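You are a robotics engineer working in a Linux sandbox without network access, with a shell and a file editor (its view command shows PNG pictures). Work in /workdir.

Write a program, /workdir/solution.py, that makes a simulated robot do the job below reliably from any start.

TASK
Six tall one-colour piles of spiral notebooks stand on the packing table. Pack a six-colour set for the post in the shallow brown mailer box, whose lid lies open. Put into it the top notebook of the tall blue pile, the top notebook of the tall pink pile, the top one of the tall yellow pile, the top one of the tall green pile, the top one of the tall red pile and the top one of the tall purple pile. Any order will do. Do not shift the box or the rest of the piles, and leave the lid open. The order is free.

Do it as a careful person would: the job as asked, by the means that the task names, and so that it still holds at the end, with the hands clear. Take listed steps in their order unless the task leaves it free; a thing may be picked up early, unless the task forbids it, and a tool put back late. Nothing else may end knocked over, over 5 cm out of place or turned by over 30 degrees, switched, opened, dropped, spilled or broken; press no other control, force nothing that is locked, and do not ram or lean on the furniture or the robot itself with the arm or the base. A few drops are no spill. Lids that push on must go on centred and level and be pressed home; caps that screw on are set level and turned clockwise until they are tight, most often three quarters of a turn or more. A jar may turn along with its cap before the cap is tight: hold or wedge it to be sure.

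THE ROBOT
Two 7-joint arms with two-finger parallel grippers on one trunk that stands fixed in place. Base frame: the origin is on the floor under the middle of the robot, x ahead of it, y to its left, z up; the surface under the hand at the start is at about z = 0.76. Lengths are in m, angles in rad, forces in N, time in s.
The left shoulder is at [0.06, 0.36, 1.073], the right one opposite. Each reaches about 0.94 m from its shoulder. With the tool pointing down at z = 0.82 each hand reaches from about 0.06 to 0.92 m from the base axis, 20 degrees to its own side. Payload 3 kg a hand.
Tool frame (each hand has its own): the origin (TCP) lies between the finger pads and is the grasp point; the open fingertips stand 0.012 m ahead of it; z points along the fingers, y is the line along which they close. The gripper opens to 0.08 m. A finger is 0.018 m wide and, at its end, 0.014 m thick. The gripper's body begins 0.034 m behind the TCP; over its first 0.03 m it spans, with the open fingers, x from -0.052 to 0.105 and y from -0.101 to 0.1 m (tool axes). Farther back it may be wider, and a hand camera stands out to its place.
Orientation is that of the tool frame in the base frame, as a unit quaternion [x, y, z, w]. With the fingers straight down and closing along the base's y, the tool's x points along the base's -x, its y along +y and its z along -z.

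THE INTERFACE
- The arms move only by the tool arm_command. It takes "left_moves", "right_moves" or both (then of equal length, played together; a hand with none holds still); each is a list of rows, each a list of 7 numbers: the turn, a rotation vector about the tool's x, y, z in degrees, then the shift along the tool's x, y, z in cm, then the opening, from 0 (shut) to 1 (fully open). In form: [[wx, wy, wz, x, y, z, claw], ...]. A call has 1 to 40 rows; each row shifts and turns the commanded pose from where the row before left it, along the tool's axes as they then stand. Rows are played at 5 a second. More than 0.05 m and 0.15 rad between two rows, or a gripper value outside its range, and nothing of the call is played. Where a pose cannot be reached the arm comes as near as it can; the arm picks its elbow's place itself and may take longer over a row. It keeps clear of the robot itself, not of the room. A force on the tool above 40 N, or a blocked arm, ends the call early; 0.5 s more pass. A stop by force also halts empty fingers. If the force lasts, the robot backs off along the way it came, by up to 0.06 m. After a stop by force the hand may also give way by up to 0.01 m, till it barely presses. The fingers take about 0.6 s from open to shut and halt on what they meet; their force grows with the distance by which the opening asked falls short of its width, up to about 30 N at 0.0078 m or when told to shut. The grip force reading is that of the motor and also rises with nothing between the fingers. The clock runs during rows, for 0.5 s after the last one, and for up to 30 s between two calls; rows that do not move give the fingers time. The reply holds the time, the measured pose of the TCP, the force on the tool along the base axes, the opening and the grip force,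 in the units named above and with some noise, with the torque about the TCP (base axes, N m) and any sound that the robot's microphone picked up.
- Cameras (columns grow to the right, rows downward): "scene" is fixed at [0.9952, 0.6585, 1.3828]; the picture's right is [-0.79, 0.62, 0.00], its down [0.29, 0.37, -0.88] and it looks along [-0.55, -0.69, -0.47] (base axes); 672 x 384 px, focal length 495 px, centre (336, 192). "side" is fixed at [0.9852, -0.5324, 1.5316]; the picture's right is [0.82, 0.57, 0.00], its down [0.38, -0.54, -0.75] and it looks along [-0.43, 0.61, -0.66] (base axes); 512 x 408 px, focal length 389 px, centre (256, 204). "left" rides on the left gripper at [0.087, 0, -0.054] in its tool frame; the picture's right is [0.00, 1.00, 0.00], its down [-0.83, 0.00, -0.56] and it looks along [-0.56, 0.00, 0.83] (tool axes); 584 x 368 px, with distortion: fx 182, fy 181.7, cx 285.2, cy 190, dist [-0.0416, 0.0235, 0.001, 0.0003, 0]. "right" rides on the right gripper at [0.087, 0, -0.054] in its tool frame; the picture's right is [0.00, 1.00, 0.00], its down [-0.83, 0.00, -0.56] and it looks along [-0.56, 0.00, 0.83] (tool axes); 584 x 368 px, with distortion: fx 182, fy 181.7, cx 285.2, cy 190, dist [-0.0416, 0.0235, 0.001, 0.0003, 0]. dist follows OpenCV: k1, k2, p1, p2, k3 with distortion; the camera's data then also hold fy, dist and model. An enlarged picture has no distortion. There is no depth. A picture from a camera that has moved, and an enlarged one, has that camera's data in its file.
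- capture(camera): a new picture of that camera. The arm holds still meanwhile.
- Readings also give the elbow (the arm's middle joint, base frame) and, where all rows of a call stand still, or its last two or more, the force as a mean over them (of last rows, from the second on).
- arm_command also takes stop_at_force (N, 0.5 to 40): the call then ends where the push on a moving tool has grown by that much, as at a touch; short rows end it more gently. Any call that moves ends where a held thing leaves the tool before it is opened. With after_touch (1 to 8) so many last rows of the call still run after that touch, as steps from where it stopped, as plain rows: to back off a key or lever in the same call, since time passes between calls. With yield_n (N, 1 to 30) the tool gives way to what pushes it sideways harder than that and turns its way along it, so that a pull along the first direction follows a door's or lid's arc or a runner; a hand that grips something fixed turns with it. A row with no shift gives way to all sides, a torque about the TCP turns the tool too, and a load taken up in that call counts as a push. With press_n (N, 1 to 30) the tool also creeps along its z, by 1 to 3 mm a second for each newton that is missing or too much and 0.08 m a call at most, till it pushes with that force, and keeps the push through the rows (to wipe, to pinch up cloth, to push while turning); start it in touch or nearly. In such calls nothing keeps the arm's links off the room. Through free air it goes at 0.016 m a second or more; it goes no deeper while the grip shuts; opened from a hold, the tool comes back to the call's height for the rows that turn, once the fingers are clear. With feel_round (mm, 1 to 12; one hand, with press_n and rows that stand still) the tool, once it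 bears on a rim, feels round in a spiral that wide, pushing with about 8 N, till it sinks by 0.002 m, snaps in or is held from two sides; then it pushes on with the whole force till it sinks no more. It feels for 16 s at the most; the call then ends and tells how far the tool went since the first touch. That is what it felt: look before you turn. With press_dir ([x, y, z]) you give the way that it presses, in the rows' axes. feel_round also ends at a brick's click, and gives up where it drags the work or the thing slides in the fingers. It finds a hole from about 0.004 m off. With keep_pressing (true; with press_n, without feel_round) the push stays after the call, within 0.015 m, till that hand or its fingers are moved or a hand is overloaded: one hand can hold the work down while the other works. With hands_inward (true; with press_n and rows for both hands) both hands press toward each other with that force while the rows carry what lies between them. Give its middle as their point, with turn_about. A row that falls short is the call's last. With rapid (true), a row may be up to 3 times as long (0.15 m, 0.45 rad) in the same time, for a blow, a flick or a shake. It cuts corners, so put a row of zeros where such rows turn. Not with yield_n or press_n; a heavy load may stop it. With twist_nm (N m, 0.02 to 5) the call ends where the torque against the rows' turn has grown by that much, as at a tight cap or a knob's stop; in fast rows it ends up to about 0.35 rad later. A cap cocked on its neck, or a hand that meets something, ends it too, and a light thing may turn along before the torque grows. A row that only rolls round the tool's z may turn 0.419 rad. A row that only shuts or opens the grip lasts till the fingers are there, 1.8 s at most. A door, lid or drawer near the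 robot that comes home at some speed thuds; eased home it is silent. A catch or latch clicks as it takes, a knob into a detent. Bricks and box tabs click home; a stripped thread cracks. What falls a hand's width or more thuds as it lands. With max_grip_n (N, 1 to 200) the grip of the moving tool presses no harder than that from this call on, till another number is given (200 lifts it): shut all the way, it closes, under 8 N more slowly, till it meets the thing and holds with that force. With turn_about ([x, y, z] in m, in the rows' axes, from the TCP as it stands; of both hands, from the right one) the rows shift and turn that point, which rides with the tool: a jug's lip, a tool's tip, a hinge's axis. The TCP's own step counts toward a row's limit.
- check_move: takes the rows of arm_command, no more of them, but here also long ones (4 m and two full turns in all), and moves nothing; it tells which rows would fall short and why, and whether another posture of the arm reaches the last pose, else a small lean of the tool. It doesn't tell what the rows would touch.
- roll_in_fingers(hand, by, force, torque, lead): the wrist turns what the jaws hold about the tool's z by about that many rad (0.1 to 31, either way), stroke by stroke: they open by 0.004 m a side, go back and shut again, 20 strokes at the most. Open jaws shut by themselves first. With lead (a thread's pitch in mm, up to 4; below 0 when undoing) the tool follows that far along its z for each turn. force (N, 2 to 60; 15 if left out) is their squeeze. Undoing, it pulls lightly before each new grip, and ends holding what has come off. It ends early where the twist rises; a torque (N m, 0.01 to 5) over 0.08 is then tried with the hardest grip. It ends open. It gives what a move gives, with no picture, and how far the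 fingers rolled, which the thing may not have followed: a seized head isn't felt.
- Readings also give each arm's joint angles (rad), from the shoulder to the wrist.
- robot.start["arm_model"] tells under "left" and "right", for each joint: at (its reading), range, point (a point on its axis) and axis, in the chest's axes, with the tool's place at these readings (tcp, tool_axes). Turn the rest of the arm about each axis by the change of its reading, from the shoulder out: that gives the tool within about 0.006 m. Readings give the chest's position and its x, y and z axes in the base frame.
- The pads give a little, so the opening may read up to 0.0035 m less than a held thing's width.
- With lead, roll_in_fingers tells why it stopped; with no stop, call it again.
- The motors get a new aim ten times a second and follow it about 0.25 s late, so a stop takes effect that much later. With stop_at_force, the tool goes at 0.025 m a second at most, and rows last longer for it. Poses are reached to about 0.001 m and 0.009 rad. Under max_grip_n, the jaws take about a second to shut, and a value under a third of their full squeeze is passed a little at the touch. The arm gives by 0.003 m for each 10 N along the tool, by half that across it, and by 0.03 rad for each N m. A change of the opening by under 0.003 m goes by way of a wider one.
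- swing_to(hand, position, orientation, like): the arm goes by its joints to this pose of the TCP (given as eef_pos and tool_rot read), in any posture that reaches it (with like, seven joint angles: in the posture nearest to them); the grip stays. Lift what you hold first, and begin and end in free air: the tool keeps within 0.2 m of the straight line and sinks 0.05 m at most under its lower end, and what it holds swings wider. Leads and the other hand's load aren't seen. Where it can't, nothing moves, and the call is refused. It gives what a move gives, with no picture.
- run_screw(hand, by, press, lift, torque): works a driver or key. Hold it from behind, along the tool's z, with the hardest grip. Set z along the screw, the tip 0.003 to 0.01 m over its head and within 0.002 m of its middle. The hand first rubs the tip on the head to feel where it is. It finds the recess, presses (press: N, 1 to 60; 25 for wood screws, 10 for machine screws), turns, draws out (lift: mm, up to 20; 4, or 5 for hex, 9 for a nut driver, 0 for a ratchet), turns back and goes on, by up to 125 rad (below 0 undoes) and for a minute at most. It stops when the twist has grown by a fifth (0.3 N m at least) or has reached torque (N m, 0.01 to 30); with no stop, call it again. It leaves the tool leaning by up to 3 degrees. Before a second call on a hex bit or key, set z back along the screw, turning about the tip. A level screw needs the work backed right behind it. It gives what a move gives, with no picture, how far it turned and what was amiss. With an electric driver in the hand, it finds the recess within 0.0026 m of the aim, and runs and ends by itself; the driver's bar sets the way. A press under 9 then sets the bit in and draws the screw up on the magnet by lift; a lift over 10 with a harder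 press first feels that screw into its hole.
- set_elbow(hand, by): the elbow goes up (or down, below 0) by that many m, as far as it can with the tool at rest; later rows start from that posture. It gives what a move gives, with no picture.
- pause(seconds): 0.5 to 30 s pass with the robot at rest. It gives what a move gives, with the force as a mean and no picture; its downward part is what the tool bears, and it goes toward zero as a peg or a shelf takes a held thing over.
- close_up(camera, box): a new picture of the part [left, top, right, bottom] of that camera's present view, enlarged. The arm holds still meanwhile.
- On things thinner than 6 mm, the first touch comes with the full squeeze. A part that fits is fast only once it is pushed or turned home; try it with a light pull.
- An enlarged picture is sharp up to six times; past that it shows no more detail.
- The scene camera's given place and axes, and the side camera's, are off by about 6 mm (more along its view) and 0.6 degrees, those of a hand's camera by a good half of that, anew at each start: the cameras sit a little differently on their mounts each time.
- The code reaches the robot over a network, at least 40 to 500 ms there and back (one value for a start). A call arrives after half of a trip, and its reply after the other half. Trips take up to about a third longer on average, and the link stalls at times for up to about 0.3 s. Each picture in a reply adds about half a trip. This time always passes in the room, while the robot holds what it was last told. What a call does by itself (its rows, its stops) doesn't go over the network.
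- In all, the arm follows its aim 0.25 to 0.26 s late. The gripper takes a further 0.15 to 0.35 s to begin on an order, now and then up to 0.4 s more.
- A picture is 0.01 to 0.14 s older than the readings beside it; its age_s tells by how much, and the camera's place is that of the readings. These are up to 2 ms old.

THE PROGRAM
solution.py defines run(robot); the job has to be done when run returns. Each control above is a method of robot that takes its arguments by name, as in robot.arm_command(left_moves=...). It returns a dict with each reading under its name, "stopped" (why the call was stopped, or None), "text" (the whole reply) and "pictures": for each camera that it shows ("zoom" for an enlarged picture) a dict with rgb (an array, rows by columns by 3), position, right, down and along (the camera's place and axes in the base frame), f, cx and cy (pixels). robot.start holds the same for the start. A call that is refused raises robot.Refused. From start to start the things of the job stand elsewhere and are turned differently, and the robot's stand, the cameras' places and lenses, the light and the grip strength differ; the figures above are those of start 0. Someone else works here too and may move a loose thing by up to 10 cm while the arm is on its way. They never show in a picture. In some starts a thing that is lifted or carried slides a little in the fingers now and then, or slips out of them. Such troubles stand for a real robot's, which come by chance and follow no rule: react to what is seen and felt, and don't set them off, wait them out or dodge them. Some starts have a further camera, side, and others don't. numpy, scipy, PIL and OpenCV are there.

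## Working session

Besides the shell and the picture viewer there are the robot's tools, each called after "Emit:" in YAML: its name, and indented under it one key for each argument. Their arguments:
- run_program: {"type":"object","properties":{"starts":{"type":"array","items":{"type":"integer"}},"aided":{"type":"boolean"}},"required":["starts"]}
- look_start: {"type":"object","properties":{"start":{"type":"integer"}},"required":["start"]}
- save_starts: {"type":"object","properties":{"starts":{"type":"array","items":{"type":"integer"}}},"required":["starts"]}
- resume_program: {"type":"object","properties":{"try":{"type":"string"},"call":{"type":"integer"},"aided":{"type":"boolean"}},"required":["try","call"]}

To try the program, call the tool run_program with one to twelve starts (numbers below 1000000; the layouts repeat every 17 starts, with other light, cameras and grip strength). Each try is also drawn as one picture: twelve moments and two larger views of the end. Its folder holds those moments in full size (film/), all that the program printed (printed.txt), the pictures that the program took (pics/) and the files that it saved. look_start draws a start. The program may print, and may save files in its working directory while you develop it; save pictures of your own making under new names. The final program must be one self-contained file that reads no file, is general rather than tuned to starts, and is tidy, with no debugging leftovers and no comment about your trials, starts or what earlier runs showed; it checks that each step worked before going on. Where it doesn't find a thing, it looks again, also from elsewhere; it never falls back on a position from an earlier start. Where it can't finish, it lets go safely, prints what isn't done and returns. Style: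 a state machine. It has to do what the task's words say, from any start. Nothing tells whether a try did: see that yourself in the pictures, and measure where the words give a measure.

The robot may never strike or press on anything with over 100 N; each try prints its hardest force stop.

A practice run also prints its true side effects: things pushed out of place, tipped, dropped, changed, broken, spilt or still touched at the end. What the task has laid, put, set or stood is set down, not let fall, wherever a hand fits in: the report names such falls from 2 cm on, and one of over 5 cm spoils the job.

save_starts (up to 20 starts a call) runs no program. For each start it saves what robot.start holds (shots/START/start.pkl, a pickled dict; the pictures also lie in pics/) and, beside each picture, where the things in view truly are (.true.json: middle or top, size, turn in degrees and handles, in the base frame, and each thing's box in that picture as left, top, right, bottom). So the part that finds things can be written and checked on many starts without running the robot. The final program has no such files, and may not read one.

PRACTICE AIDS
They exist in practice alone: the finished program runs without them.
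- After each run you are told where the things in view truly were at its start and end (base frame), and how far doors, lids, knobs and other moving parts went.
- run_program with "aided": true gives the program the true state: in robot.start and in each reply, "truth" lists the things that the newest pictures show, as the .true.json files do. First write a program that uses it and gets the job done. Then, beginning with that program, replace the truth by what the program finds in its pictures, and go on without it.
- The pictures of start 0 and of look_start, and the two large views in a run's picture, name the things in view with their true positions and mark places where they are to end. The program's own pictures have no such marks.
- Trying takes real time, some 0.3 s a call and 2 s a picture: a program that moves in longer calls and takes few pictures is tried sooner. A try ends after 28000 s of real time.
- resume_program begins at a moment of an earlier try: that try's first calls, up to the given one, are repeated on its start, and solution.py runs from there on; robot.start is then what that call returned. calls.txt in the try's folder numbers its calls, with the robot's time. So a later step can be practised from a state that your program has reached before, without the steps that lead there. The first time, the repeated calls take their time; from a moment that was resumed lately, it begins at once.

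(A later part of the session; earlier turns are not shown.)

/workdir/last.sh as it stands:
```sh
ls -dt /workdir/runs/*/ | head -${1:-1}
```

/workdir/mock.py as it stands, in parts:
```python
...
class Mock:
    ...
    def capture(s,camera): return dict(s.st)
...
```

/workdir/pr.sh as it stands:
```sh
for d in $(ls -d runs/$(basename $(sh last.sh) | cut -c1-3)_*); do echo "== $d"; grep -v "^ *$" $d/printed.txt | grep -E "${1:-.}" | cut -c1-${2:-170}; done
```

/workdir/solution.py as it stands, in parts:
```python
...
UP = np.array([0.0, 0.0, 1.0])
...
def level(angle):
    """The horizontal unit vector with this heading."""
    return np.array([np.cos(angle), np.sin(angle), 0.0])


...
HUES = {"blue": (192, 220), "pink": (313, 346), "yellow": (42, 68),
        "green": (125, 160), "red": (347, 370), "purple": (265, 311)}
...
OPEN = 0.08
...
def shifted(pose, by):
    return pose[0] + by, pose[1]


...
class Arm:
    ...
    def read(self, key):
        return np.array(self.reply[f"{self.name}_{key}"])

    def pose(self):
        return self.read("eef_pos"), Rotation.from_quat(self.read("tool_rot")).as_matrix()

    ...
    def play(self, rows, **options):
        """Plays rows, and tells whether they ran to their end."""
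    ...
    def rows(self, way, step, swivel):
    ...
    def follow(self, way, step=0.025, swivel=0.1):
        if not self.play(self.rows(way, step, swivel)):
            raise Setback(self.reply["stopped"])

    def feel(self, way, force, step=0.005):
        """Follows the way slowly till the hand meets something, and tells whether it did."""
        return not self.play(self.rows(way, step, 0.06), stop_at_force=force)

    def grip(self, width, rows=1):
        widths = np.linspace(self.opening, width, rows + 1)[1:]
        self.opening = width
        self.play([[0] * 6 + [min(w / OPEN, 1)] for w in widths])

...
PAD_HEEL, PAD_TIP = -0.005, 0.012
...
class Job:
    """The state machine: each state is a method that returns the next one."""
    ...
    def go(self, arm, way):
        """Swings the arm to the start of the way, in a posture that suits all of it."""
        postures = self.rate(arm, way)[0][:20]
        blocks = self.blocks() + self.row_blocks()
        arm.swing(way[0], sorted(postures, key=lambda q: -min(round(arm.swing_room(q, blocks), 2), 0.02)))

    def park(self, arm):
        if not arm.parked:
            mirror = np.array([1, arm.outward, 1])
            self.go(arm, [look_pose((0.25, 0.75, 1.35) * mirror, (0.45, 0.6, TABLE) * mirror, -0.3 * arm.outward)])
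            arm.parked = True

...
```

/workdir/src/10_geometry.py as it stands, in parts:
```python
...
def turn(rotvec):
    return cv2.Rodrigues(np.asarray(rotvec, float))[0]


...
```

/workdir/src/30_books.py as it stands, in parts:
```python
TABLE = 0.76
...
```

Emit:
run_program:
  starts: [9,10,11]
  aided: true

```text
start 9: the program ran to its end; ended at 415 s after 220 calls; force stops 0; side effects: none; picture: runs/011_start9/film.png
truly, at the start (base frame, m): spiral notebook middle [0.75, 0.302, 0.94], turned 90.0 degrees; mailer box middle [0.418, 0.214, 0.792], turned -60.0 degrees; spiral notebook middle [0.719, 0.172, 0.924], turned 90.0 degrees; spiral notebook middle [0.714, 0.062, 0.916], turned 90.0 degrees; spiral notebook middle [0.715, -0.275, 0.906], turned 90.0 degrees; spiral notebook middle [0.72, -0.172, 0.906], turned 90.0 degrees; spiral notebook middle [0.715, -0.058, 0.896], turned 90.0 degrees; notebook cover middle [0.719, 0.176, 0.928], turned to -0.0 degrees (shut 0.0, open 185.0); notebook cover middle [0.75, 0.307, 0.944], turned to -0.0 degrees (shut 0.0, open 185.0); notebook cover middle [0.744, 0.174, 0.917], turned to -0.0 degrees (shut 0.0, open 185.0); notebook cover middle [0.772, 0.309, 0.935], turned to -0.0 degrees (shut 0.0, open 185.0); spiral notebook middle [0.743, 0.169, 0.913], turned 86.0 degrees; notebook cover middle [0.744, 0.181, 0.909], turned to -0.0 degrees (shut 0.0, open 185.0); notebook cover middle [0.77, 0.302, 0.926], turned to -0.0 degrees (shut 0.0, open 185.0); spiral notebook middle [0.744, 0.186, 0.905], turned -94.0 degrees; spiral notebook middle [0.769, 0.297, 0.922], turned 83.0 degrees
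truly, at the end (base frame, m): spiral notebook middle [0.366, 0.261, 0.769], turned -59.0 degrees; mailer box middle [0.418, 0.214, 0.792], turned -60.0 degrees; spiral notebook middle [0.368, 0.253, 0.779], turned -60.0 degrees; spiral notebook middle [0.368, 0.256, 0.79], turned -62.0 degrees; spiral notebook middle [0.469, 0.174, 0.769], turned 120.0 degrees; spiral notebook middle [0.469, 0.175, 0.78], turned 120.0 degrees; spiral notebook middle [0.464, 0.183, 0.789], turned 121.0 degrees; far ear of the mailer box flap middle [0.301, 0.627, 0.876], turned to -1.0 degrees (shut 95.0, open 0.0); mailer box flap middle [0.21, 0.567, 0.875], turned to -1.0 degrees (shut 100.0, open 0.0)
truly, parts that move: notebook cover turns from 0 (shut) to 185 (open) degrees: -0 at the start, -0 to -0 on the way, -0 at the end; notebook cover turns from 0 (shut) to 185 (open) degrees: -0 at the start, -0 to -0 on the way, -0 at the end; notebook cover turns from 0 (shut) to 185 (open) degrees: -0 at the start, -0 to -0 on the way, -0 at the end; notebook cover turns from 0 (shut) to 185 (open) degrees: -0 at the start, -0 to -0 on the way, -0 at the end; notebook cover turns from 0 (shut) to 185 (open) degrees: -0 at the start, -0 to -0 on the way, -0 at the end; notebook cover turns from 0 (shut) to 185 (open) degrees: -0 at the start, -0 to -0 on the way, -0 at the end; notebook cover turns from 0 (shut) to 185 (open) degrees: -0 at the start, -0 to -0 on the way, -0 at the end; notebook cover turns from 0 (shut) to 185 (open) degrees: -0 at the start, -0 to -0 on the way, -0 at the end

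start 10: the program ran to its end; ended at 505 s after 221 calls; force stops 0; side effects: none; picture: runs/011_start10/film.png
truly, at the start (base frame, m): spiral notebook middle [0.75, 0.352, 0.94], turned 90.0 degrees; mailer box middle [0.333, -0.061, 0.792], turned -91.0 degrees; spiral notebook middle [0.719, 0.222, 0.924], turned 90.0 degrees; spiral notebook middle [0.714, 0.112, 0.916], turned 90.0 degrees; spiral notebook middle [0.715, -0.225, 0.906], turned 90.0 degrees; spiral notebook middle [0.72, -0.122, 0.906], turned 90.0 degrees; spiral notebook middle [0.715, -0.008, 0.896], turned 90.0 degrees; notebook cover middle [0.715, -0.22, 0.91], turned to -0.0 degrees (shut 0.0, open 185.0); notebook cover middle [0.719, 0.226, 0.928], turned to -0.0 degrees (shut 0.0, open 185.0); notebook cover middle [0.741, -0.227, 0.9], turned to -0.0 degrees (shut 0.0, open 185.0); notebook cover middle [0.72, -0.117, 0.91], turned to -0.0 degrees (shut 0.0, open 185.0); notebook cover middle [0.744, 0.224, 0.917], turned to -0.0 degrees (shut 0.0, open 185.0); spiral notebook middle [0.742, -0.231, 0.895], turned 100.0 degrees; notebook cover middle [0.75, 0.357, 0.944], turned to -0.0 degrees (shut 0.0, open 185.0); spiral notebook middle [0.743, 0.219, 0.913], turned 86.0 degrees; notebook cover middle [0.741, -0.218, 0.891], turned to -0.0 degrees (shut 0.0, open 185.0)
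truly, at the end (base frame, m): spiral notebook middle [0.356, -0.125, 0.769], turned 89.0 degrees; mailer box middle [0.333, -0.061, 0.792], turned -91.0 degrees; spiral notebook middle [0.356, -0.124, 0.78], turned 88.0 degrees; spiral notebook middle [0.356, -0.11, 0.789], turned 88.0 degrees; spiral notebook middle [0.359, -0.009, 0.769], turned 89.0 degrees; spiral notebook middle [0.358, -0.001, 0.779], turned 89.0 degrees; spiral notebook middle [0.358, -0.006, 0.789], turned 89.0 degrees
truly, parts that move: notebook cover turns from 0 (shut) to 185 (open) degrees: -0 at the start, -0 to -0 on the way, -0 at the end; notebook cover turns from 0 (shut) to 185 (open) degrees: -0 at the start, -0 to -0 on the way, -0 at the end; notebook cover turns from 0 (shut) to 185 (open) degrees: -0 at the start, -0 to -0 on the way, -0 at the end; notebook cover turns from 0 (shut) to 185 (open) degrees: -0 at the start, -0 to -0 on the way, -0 at the end; notebook cover turns from 0 (shut) to 185 (open) degrees: -0 at the start, -0 to -0 on the way, -0 at the end; notebook cover turns from 0 (shut) to 185 (open) degrees: -0 at the start, -0 to -0 on the way, -0 at the end; notebook cover turns from 0 (shut) to 185 (open) degrees: -0 at the start, -0 to -0 on the way, -0 at the end; notebook cover turns from 0 (shut) to 185 (open) degrees: -0 at the start, -0 to -0 on the way, -0 at the end

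start 11: the program ran to its end; ended at 460 s after 221 calls; force stops 0; side effects: none; picture: runs/011_start11/film.png
truly, at the start (base frame, m): spiral notebook middle [0.75, 0.302, 0.94], turned 90.0 degrees; mailer box middle [0.377, -0.105, 0.792], turned 110.0 degrees; spiral notebook middle [0.719, 0.172, 0.924], turned 90.0 degrees; spiral notebook middle [0.714, 0.062, 0.916], turned 90.0 degrees; spiral notebook middle [0.715, -0.275, 0.906], turned 90.0 degrees; spiral notebook middle [0.72, -0.172, 0.906], turned 90.0 degrees; spiral notebook middle [0.715, -0.058, 0.896], turned 90.0 degrees; notebook cover middle [0.719, 0.176, 0.928], turned to -0.0 degrees (shut 0.0, open 185.0); notebook cover middle [0.744, 0.174, 0.917], turned to -0.0 degrees (shut 0.0, open 185.0); notebook cover middle [0.75, 0.307, 0.944], turned to -0.0 degrees (shut 0.0, open 185.0); spiral notebook middle [0.743, 0.169, 0.913], turned 86.0 degrees; notebook cover middle [0.744, 0.181, 0.909], turned to -0.0 degrees (shut 0.0, open 185.0); spiral notebook middle [0.744, 0.186, 0.905], turned -94.0 degrees; notebook cover middle [0.714, 0.067, 0.919], turned to -0.0 degrees (shut 0.0, open 185.0); stiff spiral notebook middle [0.743, 0.17, 0.896], turned 88.0 degrees; notebook cover middle [0.772, 0.309, 0.935], turned to -0.0 degrees (shut 0.0, open 185.0)
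truly, at the end (base frame, m): spiral notebook middle [0.377, -0.048, 0.769], turned 110.0 degrees; mailer box middle [0.377, -0.105, 0.792], turned 110.0 degrees; spiral notebook middle [0.378, -0.04, 0.779], turned 110.0 degrees; spiral notebook middle [0.372, -0.044, 0.79], turned 107.0 degrees; spiral notebook middle [0.419, -0.149, 0.769], turned 111.0 degrees; spiral notebook middle [0.419, -0.157, 0.779], turned 110.0 degrees; spiral notebook middle [0.417, -0.146, 0.789], turned 110.0 degrees
truly, parts that move: notebook cover turns from 0 (shut) to 185 (open) degrees: -0 at the start, -0 to -0 on the way, -0 at the end; notebook cover turns from 0 (shut) to 185 (open) degrees: -0 at the start, -0 to -0 on the way, -0 at the end; notebook cover turns from 0 (shut) to 185 (open) degrees: -0 at the start, -0 to -0 on the way, -0 at the end; notebook cover turns from 0 (shut) to 185 (open) degrees: -0 at the start, -0 to -0 on the way, -0 at the end; notebook cover turns from 0 (shut) to 185 (open) degrees: -0 at the start, -0 to -0 on the way, -0 at the end; notebook cover turns from 0 (shut) to 185 (open) degrees: -0 at the start, -0 to -0 on the way, -0 at the end; notebook cover turns from 0 (shut) to 185 (open) degrees: -0 at the start, -0 to -0 on the way, -0 at the end; notebook cover turns from 0 (shut) to 185 (open) degrees: -0 at the start, -0 to -0 on the way, -0 at the end
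```

```bash
cd /workdir && sh pr.sh 'mount|cover|box (s|a)|verify|^[a-zA-Z]|shut' 130
```

```text
== runs/011_start10
#  41 box survey [332.9 -61.9 269.5] err [-0.1 -0.9  0.5] score 0.58
#  84 mount left [ 0.3 -4.4 -2.5  2.3 -0.9  1.7]
# 100 cover purple [750. 356. 945.] err [ 0.4 -0.7  0.7] ang [-0.3 -0.2 -2.7] score 0.83
# 112 hand shut w 8.4 tilt 29 b   5.7 foot -396.0 box [0.333, -0.061]
# 149 verify purple 1.0 0.9290000200271606
# 164 cover red [719. 226. 929.] err [ 0.2 -0.6  0.9] ang [-0.2  0.6 -3.1] score 0.79
# 175 hand shut w 8.6 tilt 30 b   4.7 foot -369.4 box [0.333, -0.061]
# 211 verify red 1.0 0.9900000095367432
# 227 cover green [715. 116. 919.] err [ 0.6 -0.3 -0.6] ang [-0.2  0.3 -5.7] score 0.81
# 238 hand shut w 8.6 tilt 29 b   5.9 foot -364.8 box [0.333, -0.061]
# 274 verify green 1.0 0.8529999852180481
# 316 mount right [ 1.  -3.1  3.3 -3.1  2.1 -5.5]
# 328 cover blue [ 715. -223.  910.] err [ 0.4 -3.   0. ] ang [ 0.2 -0.   1.1] score 0.80
# 340 hand shut w 8.3 tilt 29 b   5.8 foot -365.3 box [0.333, -0.061]
# 376 verify blue 1.0 0.9350000023841858
# 389 cover pink [ 720. -120.  911.] err [-0.  -3.1  1.1] ang [-0.1 -0.1  0.8] score 0.83
# 401 hand shut w 8.6 tilt 30 b   5.4 foot -368.2 box [0.333, -0.061]
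# 436 verify pink 1.0 0.9729999899864197
# 449 cover yellow [716.  -6. 900.] err [ 0.6 -2.9 -0.5] ang [0.3 0.5 4. ] score 0.77
# 462 hand shut w 8.1 tilt 29 b   7.4 foot -365.1 box [0.333, -0.061]
# 497 verify yellow 1.0 0.949999988079071
All six notebooks are in the box.
== runs/011_start11
#  36 box survey [ 378.6 -101.8  110.3] err [1.6 3.2 0.3] score 0.47
#  75 mount left [ 2.8  1.8  5.5 -0.8 -1.  -0.2]
#  89 cover purple [750. 306. 944.] err [-0.  -0.3  0.2] ang [-0.4 -0.2 -3.1] score 0.81
# 100 hand shut w 8.4 tilt 29 b   5.1 foot -355.4 box [0.377, -0.105]
# 134 verify purple 1.0 0.9729999899864197
# 145 cover red [719. 176. 929.] err [-0.3 -0.3  0.7] ang [-0.3  0.5 -3.3] score 0.80
# 157 hand shut w 8.3 tilt 30 b   4.4 foot -322.6 box [0.377, -0.105]
# 190 verify red 1.0 0.984000027179718
# 201 cover green [714.  67. 919.] err [ 0.   0.1 -0.7] ang [-0.2  0.4 -5.4] score 0.82
# 213 hand shut w 8.1 tilt 29 b   5.5 foot -319.8 box [0.377, -0.105]
# 244 verify green 1.0 0.9160000085830688
# 283 mount right [-0.7 -8.1 -2.6 -1.3 -0.6  3.4]
# 296 cover blue [ 716. -273.  911.] err [ 0.7 -3.   1.1] ang [-0.1 -0.6  1.1] score 0.82
# 306 hand shut w 8.3 tilt 30 b   7.5 foot -319.2 box [0.377, -0.105]
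# 341 verify blue 1.0 0.9649999737739563
# 354 cover pink [ 720. -170.  912.] err [ 0.5 -2.8  2.4] ang [-0.1 -0.4  0.7] score 0.82
# 364 hand shut w 8.3 tilt 30 b   5.8 foot -324.2 box [0.377, -0.105]
# 398 verify pink 1.0 0.9900000095367432
# 411 cover yellow [715. -57. 902.] err [ 0.3 -3.3  1.7] ang [ 0.2 -0.   2.9] score 0.81
# 421 hand shut w 8.1 tilt 30 b   6.3 foot -321.3 box [0.377, -0.105]
# 454 verify yellow 1.0 0.9549999833106995
All six notebooks are in the box.
== runs/011_start9
#  33 box survey [416.3 214.5 300. ] err [-1.7  0.5 -0. ] score 0.55
#  66 mount right [-2.3 -1.6 -3.6  1.2  0.8 -0.9]
#  76 cover blue [ 715. -273.  910.] err [-0.3 -2.7  0.5] ang [ 0.  -0.3  1. ] score 0.80
#  86 hand shut w 8.3 tilt 29 b   6.1 foot -279.7 box [0.418, 0.214]
# 116 verify blue 1.0 0.9810000061988831
# 126 cover pink [ 719. -170.  911.] err [-0.7 -2.4  0.9] ang [0.1 0.1 0.6] score 0.81
# 135 hand shut w 8.6 tilt 30 b   5.4 foot -282.5 box [0.418, 0.214]
# 165 verify pink 1.0 0.984000027179718
# 175 cover yellow [714. -56. 901.] err [-0.5 -2.8  0.7] ang [0.3 0.2 3.5] score 0.81
# 185 hand shut w 8.4 tilt 29 b   4.7 foot -278.3 box [0.418, 0.214]
# 214 verify yellow 1.0 0.9139999747276306
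# 247 mount left [-2.4  4.5 -0.3 -1.1 -0.6 -1.5]
# 260 cover purple [751. 306. 944.] err [ 0.7 -1.1  0.2] ang [-0.1 -0.6 -3.1] score 0.81
# 268 hand shut w 8.6 tilt 29 b   6.1 foot -315.7 box [0.418, 0.214]
# 301 verify purple 1.0 0.9520000219345093
# 313 cover red [719. 175. 928.] err [ 0.4 -1.4  0.1] ang [-0.2  0.3 -3.2] score 0.80
# 322 hand shut w 8.5 tilt 30 b   5.7 foot -283.3 box [0.418, 0.214]
# 354 verify red 1.0 0.984000027179718
# 368 cover green [715.  66. 919.] err [ 0.6 -0.6 -0.9] ang [-0.2 -0.  -5.4] score 0.80
# 378 hand shut w 8.6 tilt 29 b   5.5 foot -280.8 box [0.418, 0.214]
# 410 verify green 1.0 0.9620000123977661
All six notebooks are in the box.
```

```bash
cd /workdir && tail -14 runs/010_start14/calls.txt | cut -c1-200; ls runs runs/010_start14 runs/010_start14/pics | head -70 | tr '\n' ' '; python3 - <<'E'
import pickle
rec=pickle.load(open('runs/010_start14/rec.pkl','rb'))
for r in rec[-3:]:
    print(r[0],r[1])
    for t in r[3]:
        if t['centre'][2]<0.80 and 'notebook' not in t['name'] or abs(t['centre'][0]-0.616)<0.02: print('  ',{k:v for k,v in t.items() if k not in('box',)})
E
```

```text
31 64.2 s arm_command
32 66.9 s arm_command
33 69.2 s arm_command
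34 70.5 s arm_command
35 73.2 s arm_command
36 78.9 s swing_to
37 80.6 s arm_command
38 81.5 s arm_command
39 87.0 s swing_to
40 87.2 s capture
41 89.9 s swing_to
42 90.1 s capture
43 94.3 s swing_to
44 94.5 s capture
runs: 002_start2 003_start2 004_start2 005_start2 006_start0 006_start1 006_start16 006_start3 006_start4 006_start5 006_start6 006_start7 007_start2 008_start2 009_start5 010_start14 010_start8 011_start10 011_start11 011_start9  runs/010_start14: calls.txt film film.png pics printed.txt rec.pkl solution.py  runs/010_start14/pics: 000_left.json 000_left.png 000_right.json 000_right.png 000_scene.json 000_scene.png 000_side.json 000_side.png 003_left.json 003_left.png 006_left.json 006_left.png 008_left.json 008_left.png 012_right.json 012_right.png 015_right.json 015_right.png 017_right.json 017_right.png 021_zoom.json 021_zoom.png 024_zoom.json 024_zoom.png 026_zoom.json 026_zoom.png 029_zoom.json 029_zoom.png 031_zoom.json 031_zoom.png 035_zoom.json 035_zoom.png 037_zoom.json 037_zoom.png 051_left.json 051_left.png 053_left.json 053_left.png regroup left
   {'name': 'spiral notebook', 'centre': [0.616, -0.218, 0.765], 'size': [0.082, 0.125, 0.012], 'yaw': 56.0, 'tilt': 179, 'foot_top_z': [0.758, 0.773]}
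   {'name': 'mailer box', 'centre': [0.33, -0.308, 0.792], 'size': [0.26, 0.18, 0.064], 'yaw': -91.0, 'tilt': 0, 'foot_top_z': [0.76, 0.824]}
regroup left
   {'name': 'spiral notebook', 'centre': [0.616, -0.218, 0.765], 'size': [0.082, 0.125, 0.012], 'yaw': 56.0, 'tilt': 179, 'foot_top_z': [0.758, 0.773]}
   {'name': 'mailer box', 'centre': [0.33, -0.308, 0.792], 'size': [0.26, 0.18, 0.064], 'yaw': -91.0, 'tilt': 0, 'foot_top_z': [0.76, 0.824]}
regroup left
   {'name': 'spiral notebook', 'centre': [0.616, -0.218, 0.765], 'size': [0.082, 0.125, 0.012], 'yaw': 56.0, 'tilt': 179, 'foot_top_z': [0.758, 0.773]}
   {'name': 'mailer box', 'centre': [0.33, -0.308, 0.792], 'size': [0.26, 0.18, 0.064], 'yaw': -91.0, 'tilt': 0, 'foot_top_z': [0.76, 0.824]}
```

View /workdir/runs/010_start14/film.png

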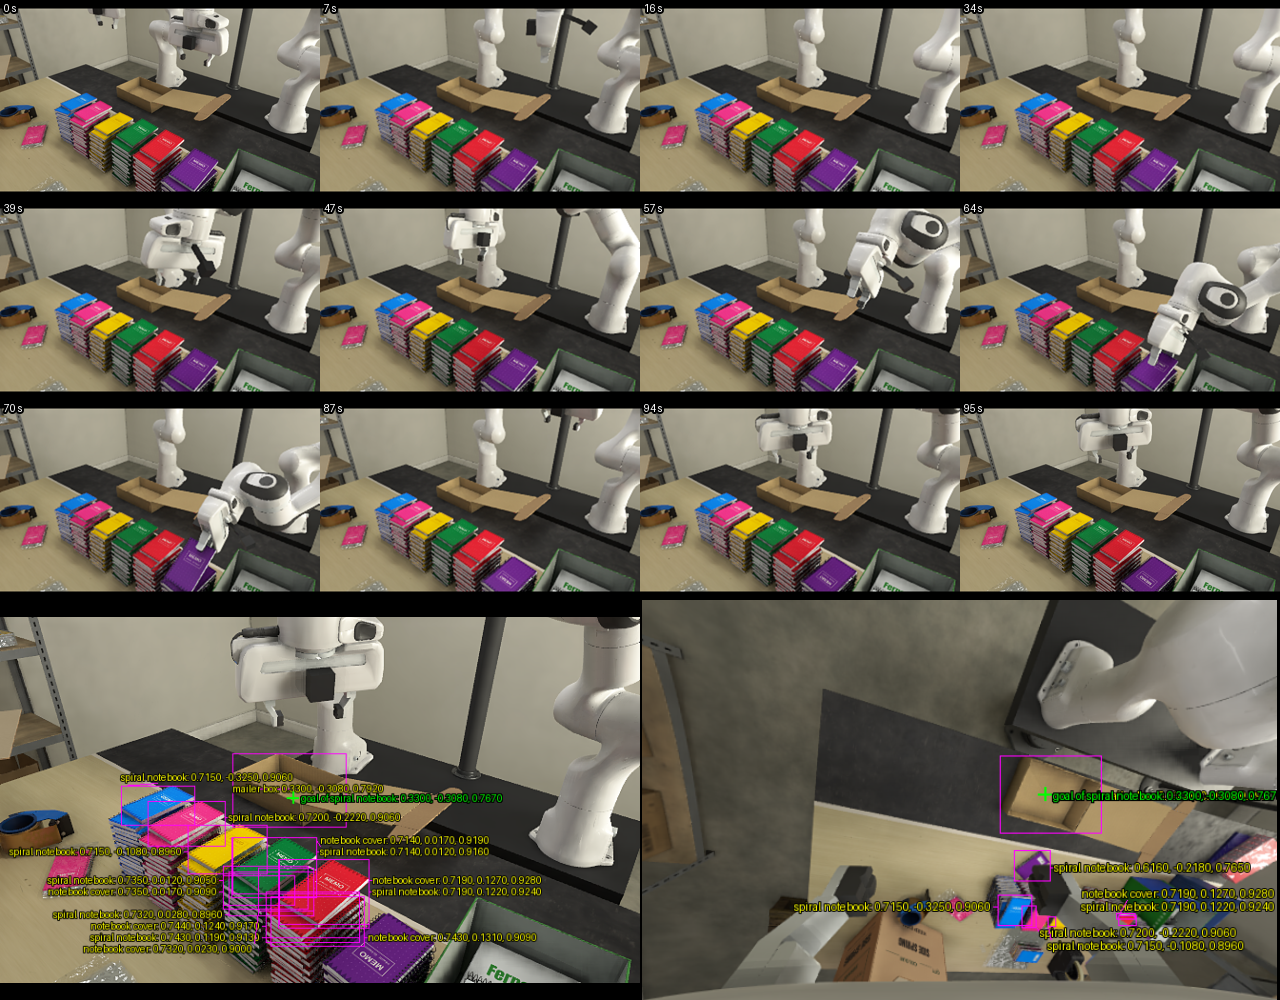

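```bash
cd /workdir && python3 - <<'E'
import pickle
s=pickle.load(open('shots/14/start.pkl','rb'))
print([k for k in s])
open('exp/model.py','w').write('MODEL=%r\n'%({k:s[k] for k in('arm_model',)},))
E
cat > exp/rhead.py <<'E'

import pickle
np.set_printoptions(precision=1,suppress=True,linewidth=200)
def NOTE(*a): pass
def downward(h):
    y=level(h); return np.column_stack([np.cross(y,-UP),y,-UP])
def run(robot):
    print([k for k in robot.start])
    for k in MODEL: robot.start.setdefault(k,MODEL[k])
    job=Job(robot); L,R=job.arms
    def near(arm,name,p): return min([t for t in arm.reply['truth'] if t['name']==name],key=lambda t:np.linalg.norm(np.array(t['centre'])-p),default=None)
    def log(arm,tag):
        p,A=arm.pose(); t=near(arm,'spiral notebook',p); c=near(arm,'notebook cover',p)
        print('%5.1f %-8s'%(arm.reply['time_s'],tag),1000*p,'aim',1000*(arm.aim[0]-p),'w %.1f'%(1000*arm.read('grip_width')),'F',arm.read('force'),t and (t['centre'],t['yaw'],t['tilt'],t['foot_top_z']),c and np.linalg.norm(c['centre']-p)<0.12 and {k:v for k,v in c.items() if k not in('name','box','size')},arm.reply['stopped'] or '')
    def snap(arm): arm.reply=dict(arm.reply,truth=robot.capture(camera=arm.name)['truth'])
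    try: body(robot,job,L,R,near,log,snap)
    finally: print(' '*3000)
E
cat > exp/r1.py <<'E'
def body(robot,job,L,R,near,log,snap):
    job.piles={c:np.array([x,y-0.045,z,0]) for c,(x,y,z) in zip(HUES,[(0.715,-0.275,0.91),(0.72,-0.172,0.91),(0.715,-0.058,0.9),(0.714,0.062,0.92),(0.719,0.172,0.928),(0.75,0.302,0.944)])}
    job.box=np.array([0.33,-0.308,np.radians(-91)])
    job.park(L); arm=R
    c=np.array([0.616,-0.218,0.76]); yaw=np.radians(56); goal=np.array([0.535,-0.25,0.76]); gy=np.radians(90)
    def at(c,yaw,across,z): return c+level(yaw)*across+UP*(z+PAD_TIP),downward(yaw)
    way=[at(c,yaw,0.004,0.22),at(c,yaw,0.004,0.03),at(c,yaw,0.004,0.005),at(goal,gy,0.004,0.005)]
    job.go(arm,way); arm.grip(0.03); snap(arm); log(arm,'above')
    arm.follow(way[1:2]); snap(arm); arm.feel(way[2:3],3,0.002); log(arm,'touch')
    a=arm.aim; rows=arm.rows([(way[3][0]*[1,1,0]+a[0]*[0,0,1],way[3][1])],0.006,0.04); arm.play(rows,press_n=4); log(arm,'dragged'); print(arm.reply['text'])
    arm.aim=arm.pose(); arm.follow([shifted(arm.aim,0.04*UP)]); arm.grip(OPEN); snap(arm); log(arm,'up')
E
cat > xb.sh <<'E'
cat src/*.py exp/model.py exp/rhead.py exp/$1.py > solution.py; python3 -m py_compile solution.py
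E
sh xb.sh r1
```

```text
['stopped', 'text', 'time_s', 'left_eef_pos', 'left_tool_rot', 'left_force', 'left_torque', 'left_grip_width', 'left_grasp_force', 'left_joint angles', 'left_elbow', 'right_eef_pos', 'right_tool_rot', 'right_force', 'right_torque', 'right_grip_width', 'right_grasp_force', 'right_joint angles', 'right_elbow', 'chest position', 'chest axes', 'pictures', 'arm_model']
```

Emit:
resume_program:
  try: "010_start14"
  call: 44
  aided: true

```text
start 14: the program crashed; ended at 99 s after 1 calls; force stops 0; side effects: none; picture: runs/012_start14/film.png
truly, at the start (base frame, m): spiral notebook middle [0.75, 0.252, 0.94], turned 90.0 degrees; mailer box middle [0.33, -0.308, 0.792], turned -91.0 degrees; spiral notebook middle [0.719, 0.122, 0.924], turned 90.0 degrees; spiral notebook middle [0.714, 0.012, 0.916], turned 90.0 degrees; spiral notebook middle [0.715, -0.325, 0.906], turned 90.0 degrees; spiral notebook middle [0.72, -0.222, 0.906], turned 90.0 degrees; spiral notebook middle [0.715, -0.108, 0.896], turned 90.0 degrees; far ear of the mailer box flap middle [0.447, 0.105, 0.877], turned to 0.0 degrees (shut 95.0, open 0.0); notebook cover middle [0.719, 0.127, 0.928], turned to -0.0 degrees (shut 0.0, open 185.0); notebook cover middle [0.714, 0.017, 0.919], turned to -0.0 degrees (shut 0.0, open 185.0); mailer box flap middle [0.338, 0.102, 0.876], turned to 0.0 degrees (shut 100.0, open 0.0); notebook cover middle [0.744, 0.124, 0.917], turned to -0.0 degrees (shut 0.0, open 185.0); spiral notebook middle [0.743, 0.119, 0.913], turned 86.0 degrees; notebook cover middle [0.735, 0.017, 0.909], turned to -0.0 degrees (shut 0.0, open 185.0); notebook cover middle [0.743, 0.131, 0.909], turned to -0.0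 degrees (shut 0.0, open 185.0); notebook cover middle [0.732, 0.023, 0.9], turned to -0.0 degrees (shut 0.0, open 185.0)
truly, at the end (base frame, m): spiral notebook middle [0.616, -0.218, 0.765], turned 56.0 degrees; mailer box middle [0.33, -0.308, 0.792], turned -91.0 degrees; spiral notebook middle [0.719, 0.122, 0.924], turned 90.0 degrees; spiral notebook middle [0.714, 0.012, 0.916], turned 90.0 degrees; spiral notebook middle [0.715, -0.325, 0.906], turned 90.0 degrees; spiral notebook middle [0.72, -0.222, 0.906], turned 90.0 degrees; spiral notebook middle [0.715, -0.108, 0.896], turned 90.0 degrees
truly, parts that move: far ear of the mailer box flap turns from 95 (shut) to 0 (open) degrees: 0 at the start, 0 to 0 on the way, 0 at the end; notebook cover turns from 0 (shut) to 185 (open) degrees: -0 at the start, -0 to -0 on the way, -0 at the end; notebook cover turns from 0 (shut) to 185 (open) degrees: -0 at the start, -0 to -0 on the way, -0 at the end; mailer box flap turns from 100 (shut) to 0 (open) degrees: 0 at the start, 0 to 0 on the way, 0 at the end; notebook cover turns from 0 (shut) to 185 (open) degrees: -0 at the start, -0 to -0 on the way, -0 at the end; notebook cover turns from 0 (shut) to 185 (open) degrees: -0 at the start, -0 to -0 on the way, -0 at the end; notebook cover turns from 0 (shut) to 185 (open) degrees: -0 at the start, -0 to -0 on the way, -0 at the end; notebook cover turns from 0 (shut) to 185 (open) degrees: -0 at the start, -0 to -0 on the way, -0 at the end
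                                                                                                                                                                                                                                                                                                                                                                                                                                                                                                                                                                                                                                                                                                                                                                                                                                                                                                                                                                                                                                                                                                                                                                                                                                                                                                                                                                                                                                                                                                                                                                                                                                                                  
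Traceback (most recent call last):
  File "solution.py", line 894, in run
    try: body(robot,job,L,R,near,log,snap)
         ~~~~^^^^^^^^^^^^^^^^^^^^^^^^^^^^^
  File "solution.py", line 903, in body
    job.go(arm,way); arm.grip(0.03); snap(arm); log(arm,'above')
    ~~~~~~^^^^^^^^^
  File "solution.py", line 680, in go
    arm.swing(way[0], sorted(postures, key=lambda q: -min(round(arm.swing_room(q, blocks), 2), 0.02)))
    ~~~~~~~~~^^^^^^^^^^^^^^^^^^^^^^^^^^^^^^^^^^^^^^^^^^^^^^^^^^^^^^^^^^^^^^^^^^^^^^^^^^^^^^^^^^^^^^^^^
  File "solution.py", line 515, in swing
    raise Setback(f"the {self.name} arm cannot get there")
<run_path>.Setback: the right arm cannot get there
```

```bash
cd /workdir && cat > exp/r1.py <<'E'
def body(robot,job,L,R,near,log,snap):
    job.piles={c:np.array([x,y-0.045,z,0]) for c,(x,y,z) in zip(HUES,[(0.715,-0.275,0.91),(0.72,-0.172,0.91),(0.715,-0.058,0.9),(0.714,0.062,0.92),(0.719,0.172,0.928),(0.75,0.302,0.944)])}
    job.box=np.array([0.33,-0.308,np.radians(-91)])
    job.park(L); arm=R
    c=np.array([0.616,-0.218,0.76]); yaw=np.radians(56); goal=np.array([0.535,-0.25,0.76]); gy=np.radians(90)
    def at(c,yaw,z): return c+level(yaw+np.pi/2)*0.012+UP*(z+0.0145),downward(yaw+np.radians(30))@turn([0,np.radians(-20),0])
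    way=[at(c,yaw,0.22),at(c,yaw,0.03),at(c,yaw,0.005),at((c+goal)/2,yaw+0.1,0.005),at(goal,gy,0.005)]
    print(way[0][1])
    job.go(arm,way); arm.grip(0.04); snap(arm); log(arm,'above')
    arm.follow(way[1:2]); snap(arm); arm.feel(way[2:3],3,0.002); log(arm,'touch')
    a=arm.aim; rows=arm.rows([(w[0]*[1,1,0]+a[0]*[0,0,1]-0.001*UP,w[1]) for w in way[2:]],0.006,0.04); arm.play(rows); log(arm,'dragged')
    arm.aim=arm.pose(); arm.follow([shifted(arm.aim,0.04*UP)]); arm.grip(OPEN); snap(arm); log(arm,'up')
E
sh xb.sh r1
```

```text
(no output)
```

Emit:
resume_program:
  try: "010_start14"
  call: 44
  aided: true

```text
start 14: the program ran to its end; ended at 117 s after 11 calls; force stops 0; side effects: none; picture: runs/013_start14/film.png
truly, at the start (base frame, m): spiral notebook middle [0.75, 0.252, 0.94], turned 90.0 degrees; mailer box middle [0.33, -0.308, 0.792], turned -91.0 degrees; spiral notebook middle [0.719, 0.122, 0.924], turned 90.0 degrees; spiral notebook middle [0.714, 0.012, 0.916], turned 90.0 degrees; spiral notebook middle [0.715, -0.325, 0.906], turned 90.0 degrees; spiral notebook middle [0.72, -0.222, 0.906], turned 90.0 degrees; spiral notebook middle [0.715, -0.108, 0.896], turned 90.0 degrees; far ear of the mailer box flap middle [0.447, 0.105, 0.877], turned to 0.0 degrees (shut 95.0, open 0.0); notebook cover middle [0.719, 0.127, 0.928], turned to -0.0 degrees (shut 0.0, open 185.0); notebook cover middle [0.714, 0.017, 0.919], turned to -0.0 degrees (shut 0.0, open 185.0); mailer box flap middle [0.338, 0.102, 0.876], turned to 0.0 degrees (shut 100.0, open 0.0); notebook cover middle [0.744, 0.124, 0.917], turned to -0.0 degrees (shut 0.0, open 185.0); spiral notebook middle [0.743, 0.119, 0.913], turned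 86.0 degrees; notebook cover middle [0.735, 0.017, 0.909], turned to -0.0 degrees (shut 0.0, open 185.0); notebook cover middle [0.743, 0.131, 0.909], turned to -0.0 degrees (shut 0.0, open 185.0); notebook cover middle [0.732, 0.023, 0.9], turned to -0.0 degrees (shut 0.0, open 185.0)
truly, at the end (base frame, m): spiral notebook middle [0.545, -0.251, 0.765], turned 76.0 degrees; mailer box middle [0.316, -0.312, 0.792], turned -94.0 degrees; spiral notebook middle [0.719, 0.122, 0.924], turned 90.0 degrees; spiral notebook middle [0.714, 0.012, 0.916], turned 90.0 degrees; spiral notebook middle [0.715, -0.325, 0.906], turned 90.0 degrees; spiral notebook middle [0.72, -0.222, 0.906], turned 90.0 degrees; spiral notebook middle [0.715, -0.108, 0.896], turned 90.0 degrees; notebook cover middle [0.546, -0.246, 0.761], turned to -0.0 degrees (shut 0.0, open 185.0); notebook cover middle [0.72, -0.217, 0.91], turned to -0.0 degrees (shut 0.0, open 185.0); notebook cover middle [0.715, -0.32, 0.91], turned to -0.0 degrees (shut 0.0, open 185.0); stiff spiral notebook middle [0.745, -0.216, 0.861], turned 93.0 degrees; stiff spiral notebook middle [0.745, -0.306, 0.835], turned -84.0 degrees; stiff spiral notebook middle [0.744, -0.309, 0.852], turned -80.0 degrees; stiff spiral notebook middle [0.749, -0.213, 0.826], turned 93.0 degrees; stiff spiral notebook middle [0.747, -0.303, 0.817], turned -83.0 degrees; stiff spiral notebook middle [0.749, -0.215, 0.843], turned 93.0 degrees
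truly, parts that move: far ear of the mailer box flap turns from 95 (shut) to 0 (open) degrees: 0 at the start, 0 to 0 on the way, 0 at the end; notebook cover turns from 0 (shut) to 185 (open) degrees: -0 at the start, -0 to -0 on the way, -0 at the end; notebook cover turns from 0 (shut) to 185 (open) degrees: -0 at the start, -0 to -0 on the way, -0 at the end; mailer box flap turns from 100 (shut) to 0 (open) degrees: 0 at the start, 0 to 0 on the way, 0 at the end; notebook cover turns from 0 (shut) to 185 (open) degrees: -0 at the start, -0 to -0 on the way, -0 at the end; notebook cover turns from 0 (shut) to 185 (open) degrees: -0 at the start, -0 to -0 on the way, -0 at the end; notebook cover turns from 0 (shut) to 185 (open) degrees: -0 at the start, -0 to -0 on the way, -0 at the end; notebook cover turns from 0 (shut) to 185 (open) degrees: -0 at the start, -0 to -0 on the way, -0 at the end
```

```bash
cd /workdir && sh pr.sh . 330; d=$(sh last.sh); cat $d/calls.txt | tail -4; ls $d/pics | tail
```

```text
== runs/013_start14
['stopped', 'text', 'time_s', 'left_eef_pos', 'left_tool_rot', 'left_force', 'left_torque', 'left_grip_width', 'left_grasp_force', 'left_joint angles', 'left_elbow', 'right_eef_pos', 'right_tool_rot', 'right_force', 'right_torque', 'right_grip_width', 'right_grasp_force', 'right_joint angles', 'right_elbow', 'chest position', 'c
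[[-0.9  0.1  0.3]
 [ 0.1  1.  -0. ]
 [-0.3  0.  -0.9]]
103.5 above    [ 605.9 -211.   994.8] aim [ 0.2 -0.3 -0.3] w 40.0 F [ 1.   0.2 -0.2] ([0.72, -0.222, 0.906], 90.0, 1, [0.899, 0.913]) False 
109.2 touch    [ 605.8 -211.2  785.9] aim [0. 0. 0.] w 40.0 F [ 0.1  0.1 -0.8] ([0.615, -0.218, 0.765], 56.0, 179, [0.758, 0.772]) {'centre': [0.618, -0.214, 0.761], 'handles': [[0.638, -0.184, 0.76]], 'moves': 'turns', 'axis': [-0.83, 0.55, 0.0], 'pivot': [0.596, -0.247, 0.766], 'now': -0.0, 'shut_open': [0.0, 185.0]} stopped i
114.3 dragged  [ 522.8 -249.6  786. ] aim [ 0.2 -0.4 -1.1] w 39.8 F [0.4 1.  4.5] ([0.546, -0.251, 0.765], 76.0, 179, [0.758, 0.772]) {'centre': [0.547, -0.246, 0.761], 'handles': [[0.555, -0.211, 0.76]], 'moves': 'turns', 'axis': [-0.97, 0.24, 0.0], 'pivot': [0.537, -0.284, 0.766], 'now': -0.0, 'shut_open': [0.0, 185.0]} 
116.9 up       [ 523.4 -250.1  824.4] aim [-0.6  0.5  1.6] w 80.0 F [-0.4  0.8  1.1] ([0.545, -0.251, 0.765], 76.0, 179, [0.758, 0.773]) {'centre': [0.546, -0.246, 0.761], 'handles': [[0.555, -0.211, 0.76]], 'moves': 'turns', 'axis': [-0.97, 0.24, 0.0], 'pivot': [0.537, -0.284, 0.766], 'now': -0.0, 'shut_open': [0.0, 185.0]} 
52 114.3 s arm_command
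53 115.4 s arm_command
54 116.9 s arm_command
55 117.1 s capture
058_left.json
058_left.png
063_right.json
063_right.png
065_right.json
065_right.png
072_right.json
072_right.png
```

```bash
cd /workdir && sed -i "s/c and np.linalg.norm(c\['centre'\]-p)<0.12 and {k:v for k,v in c.items() if k not in('name','box','size')}/c and np.linalg.norm(c['centre']-p)<0.15 and (c['pivot'],c['now'])/; s/    print(\[k for k in robot.start\])//; s/,t\['foot_top_z'\])/)/" exp/rhead.py && cat > exp/r2.py <<'E'
def body(robot,job,L,R,near,log,snap):
    arm=R; snap(arm); t=near(arm,'spiral notebook',arm.aim[0]); yaw=np.radians(t['yaw']); u=level(yaw)
    coil=np.array([*t['centre'][:2],TABLE])-0.035*u
    def at(across,z): return coil+u*across+UP*(z+PAD_TIP),downward(yaw)
    arm.follow([at(0.049,0.06),at(0.049,0.02)],0.01); snap(arm)
    arm.feel([at(0.049,0.006)],3,0.001); log(arm,'touch')
    z=arm.aim[0][2]-TABLE-PAD_TIP-0.0015
    arm.follow([at(0.049,z)]); log(arm,'press')
    for k in range(1,8):
        arm.follow([at(0.049-0.0015*k,z)],0.0005); log(arm,'roll')
    snap(arm)
E
sh xb.sh r2
```

```text
(no output)
```

Emit:
resume_program:
  try: "013_start14"
  call: 55
  aided: true

```text
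start 14: the program ran to its end; ended at 134 s after 13 calls; force stops 0; side effects: purple notebook is still touched; picture: runs/014_start14/film.png
truly, at the start (base frame, m): spiral notebook middle [0.75, 0.252, 0.94], turned 90.0 degrees; mailer box middle [0.33, -0.308, 0.792], turned -91.0 degrees; spiral notebook middle [0.719, 0.122, 0.924], turned 90.0 degrees; spiral notebook middle [0.714, 0.012, 0.916], turned 90.0 degrees; spiral notebook middle [0.715, -0.325, 0.906], turned 90.0 degrees; spiral notebook middle [0.72, -0.222, 0.906], turned 90.0 degrees; spiral notebook middle [0.715, -0.108, 0.896], turned 90.0 degrees; far ear of the mailer box flap middle [0.447, 0.105, 0.877], turned to 0.0 degrees (shut 95.0, open 0.0); notebook cover middle [0.719, 0.127, 0.928], turned to -0.0 degrees (shut 0.0, open 185.0); notebook cover middle [0.714, 0.017, 0.919], turned to -0.0 degrees (shut 0.0, open 185.0); mailer box flap middle [0.338, 0.102, 0.876], turned to 0.0 degrees (shut 100.0, open 0.0); notebook cover middle [0.744, 0.124, 0.917], turned to -0.0 degrees (shut 0.0, open 185.0); spiral notebook middle [0.743, 0.119, 0.913], turned 86.0 degrees; notebook cover middle [0.735, 0.017, 0.909], turned to -0.0 degrees (shut 0.0, open 185.0); notebook cover middle [0.743, 0.131, 0.909], turned to -0.0 degrees (shut 0.0, open 185.0); notebook cover middle [0.732, 0.023, 0.9], turned to -0.0 degrees (shut 0.0, open 185.0)
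truly, at the end (base frame, m): spiral notebook middle [0.544, -0.259, 0.766], turned 76.0 degrees; mailer box middle [0.316, -0.312, 0.792], turned -94.0 degrees; spiral notebook middle [0.719, 0.122, 0.924], turned 90.0 degrees; spiral notebook middle [0.714, 0.012, 0.916], turned 90.0 degrees; spiral notebook middle [0.715, -0.325, 0.906], turned 90.0 degrees; spiral notebook middle [0.72, -0.222, 0.906], turned 90.0 degrees; spiral notebook middle [0.715, -0.108, 0.896], turned 90.0 degrees; notebook cover middle [0.545, -0.254, 0.761], turned to 1.3 degrees (shut 0.0, open 185.0); stiff spiral notebook middle [0.748, -0.299, 0.783], turned -84.0 degrees; stiff spiral notebook middle [0.75, -0.213, 0.808], turned 95.0 degrees; stiff spiral notebook middle [0.748, -0.296, 0.765], turned -85.0 degrees; stiff spiral notebook middle [0.748, -0.301, 0.8], turned -83.0 degrees; stiff spiral notebook middle [0.753, -0.211, 0.791], turned 94.0 degrees; stiff spiral notebook middle [0.749, -0.213, 0.826], turned 93.0 degrees; stiff spiral notebook middle [0.747, -0.303, 0.817], turned -83.0 degrees; stiff spiral notebook middle [0.748, -0.197, 0.818], turned -87.0 degrees
truly, parts that move: far ear of the mailer box flap turns from 95 (shut) to 0 (open) degrees: 0 at the start, 0 to 0 on the way, 0 at the end; notebook cover turns from 0 (shut) to 185 (open) degrees: -0 at the start, -0 to -0 on the way, -0 at the end; notebook cover turns from 0 (shut) to 185 (open) degrees: -0 at the start, -0 to -0 on the way, -0 at the end; mailer box flap turns from 100 (shut) to 0 (open) degrees: 0 at the start, 0 to 0 on the way, 0 at the end; notebook cover turns from 0 (shut) to 185 (open) degrees: -0 at the start, -0 to -0 on the way, -0 at the end; notebook cover turns from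 0 (shut) to 185 (open) degrees: -0 at the start, -0 to -0 on the way, -0 at the end; notebook cover turns from 0 (shut) to 185 (open) degrees: -0 at the start, -0 to -0 on the way, -0 at the end; notebook cover turns from 0 (shut) to 185 (open) degrees: -0 at the start, -0 to -0 on the way, -0 at the end
```

```bash
cd /workdir && sh pr.sh . 230
```

```text
== runs/014_start14
123.5 touch    [ 547.7 -238.   785. ] aim [0. 0. 0.] w 80.1 F [0.1 0.1 1.1] ([0.545, -0.251, 0.765], 76.0, 179) ([0.537, -0.284, 0.766], -0.0) stopped in row 9 (right hand): the force on the tool changed by as much as was asked; t
124.3 press    [ 548.5 -238.   784.3] aim [-0.1  0.6 -0.8] w 80.1 F [ 0.5 -0.8  3.9] ([0.545, -0.251, 0.765], 76.0, 179) ([0.537, -0.284, 0.766], -0.0) 
125.6 roll     [ 548.4 -238.4  784.2] aim [-0.4 -0.5 -0.7] w 79.8 F [-0.5  1.5  4.7] ([0.545, -0.251, 0.766], 76.0, 180) ([0.537, -0.285, 0.766], 1.3) 
126.9 roll     [ 548.1 -239.3  784.1] aim [-0.4 -1.  -0.6] w 79.8 F [ 1.5 -0.6  2.5] ([0.545, -0.252, 0.766], 76.0, 180) ([0.537, -0.286, 0.766], 1.3) 
128.2 roll     [ 547.7 -241.3  784.5] aim [-0.4 -0.5 -1. ] w 79.8 F [1.2 0.5 1.8] ([0.545, -0.254, 0.766], 76.0, 180) ([0.536, -0.287, 0.766], 0.9) 
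129.4 roll     [ 547.3 -242.4  784.4] aim [-0.4 -0.8 -0.9] w 80.1 F [-0.2  1.5  2.6] ([0.544, -0.255, 0.766], 76.0, 180) ([0.536, -0.288, 0.766], 1.3) 
130.7 roll     [ 546.9 -243.6  784.4] aim [-0.3 -1.1 -0.9] w 80.1 F [0.4 1.5 2.7] ([0.544, -0.256, 0.766], 76.0, 180) ([0.536, -0.29, 0.766], 1.3) 
132.0 roll     [ 546.8 -245.   784.3] aim [-0.6 -1.1 -0.8] w 80.1 F [1.  0.8 3.1] ([0.544, -0.258, 0.766], 76.0, 180) ([0.535, -0.291, 0.766], 1.3) 
133.3 roll     [ 546.7 -246.2  784.3] aim [-0.9 -1.4 -0.8] w 80.0 F [1.1 2.8 4.1] ([0.544, -0.259, 0.766], 76.0, 180) ([0.535, -0.292, 0.766], 1.3) 
```

```bash
cd /workdir && sed -i 's/PAD_TIP-0.0015/PAD_TIP-0.005/' exp/r2.py && sh xb.sh r2
```

```text
(no output)
```

Emit:
resume_program:
  try: "013_start14"
  call: 55
  aided: true

```text
start 14: the program ran to its end; ended at 134 s after 13 calls; force stops 0; side effects: purple notebook is still touched; picture: runs/015_start14/film.png
truly, at the start (base frame, m): spiral notebook middle [0.75, 0.252, 0.94], turned 90.0 degrees; mailer box middle [0.33, -0.308, 0.792], turned -91.0 degrees; spiral notebook middle [0.719, 0.122, 0.924], turned 90.0 degrees; spiral notebook middle [0.714, 0.012, 0.916], turned 90.0 degrees; spiral notebook middle [0.715, -0.325, 0.906], turned 90.0 degrees; spiral notebook middle [0.72, -0.222, 0.906], turned 90.0 degrees; spiral notebook middle [0.715, -0.108, 0.896], turned 90.0 degrees; far ear of the mailer box flap middle [0.447, 0.105, 0.877], turned to 0.0 degrees (shut 95.0, open 0.0); notebook cover middle [0.719, 0.127, 0.928], turned to -0.0 degrees (shut 0.0, open 185.0); notebook cover middle [0.714, 0.017, 0.919], turned to -0.0 degrees (shut 0.0, open 185.0); mailer box flap middle [0.338, 0.102, 0.876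], turned to 0.0 degrees (shut 100.0, open 0.0); notebook cover middle [0.744, 0.124, 0.917], turned to -0.0 degrees (shut 0.0, open 185.0); spiral notebook middle [0.743, 0.119, 0.913], turned 86.0 degrees; notebook cover middle [0.735, 0.017, 0.909], turned to -0.0 degrees (shut 0.0, open 185.0); notebook cover middle [0.743, 0.131, 0.909], turned to -0.0 degrees (shut 0.0, open 185.0); notebook cover middle [0.732, 0.023, 0.9], turned to -0.0 degrees (shut 0.0, open 185.0)
truly, at the end (base frame, m): spiral notebook middle [0.545, -0.258, 0.781], turned 76.0 degrees; mailer box middle [0.316, -0.312, 0.792], turned -94.0 degrees; spiral notebook middle [0.719, 0.122, 0.924], turned 90.0 degrees; spiral notebook middle [0.714, 0.012, 0.916], turned 90.0 degrees; spiral notebook middle [0.715, -0.325, 0.906], turned 90.0 degrees; spiral notebook middle [0.72, -0.222, 0.906], turned 90.0 degrees; spiral notebook middle [0.715, -0.108, 0.896], turned 90.0 degrees; notebook cover middle [0.547, -0.251, 0.761], turned to 25.9 degrees (shut 0.0, open 185.0); stiff spiral notebook middle [0.748, -0.299, 0.783], turned -84.0 degrees; stiff spiral notebook middle [0.75, -0.213, 0.808], turned 95.0 degrees; stiff spiral notebook middle [0.748, -0.296, 0.765], turned -85.0 degrees; stiff spiral notebook middle [0.748, -0.301, 0.8], turned -83.0 degrees; stiff spiral notebook middle [0.753, -0.211, 0.791], turned 94.0 degrees; stiff spiral notebook middle [0.749, -0.213, 0.826], turned 93.0 degrees; stiff spiral notebook middle [0.747, -0.303, 0.817], turned -83.0 degrees; stiff spiral notebook middle [0.748, -0.197, 0.818], turned -87.0 degrees
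truly, parts that move: far ear of the mailer box flap turns from 95 (shut) to 0 (open) degrees: 0 at the start, 0 to 0 on the way, 0 at the end; notebook cover turns from 0 (shut) to 185 (open) degrees: -0 at the start, -0 to -0 on the way, -0 at the end; notebook cover turns from 0 (shut) to 185 (open) degrees: -0 at the start, -0 to -0 on the way, -0 at the end; mailer box flap turns from 100 (shut) to 0 (open) degrees: 0 at the start, 0 to 0 on the way, 0 at the end; notebook cover turns from 0 (shut) to 185 (open) degrees: -0 at the start, -0 to -0 on the way, -0 at the end; notebook cover turns from 0 (shut) to 185 (open) degrees: -0 at the start, -0 to -0 on the way, -0 at the end; notebook cover turns from 0 (shut) to 185 (open) degrees: -0 at the start, -0 to -0 on the way, -0 at the end; notebook cover turns from 0 (shut) to 185 (open) degrees: -0 at the start, -0 to -0 on the way, -0 at the end
```

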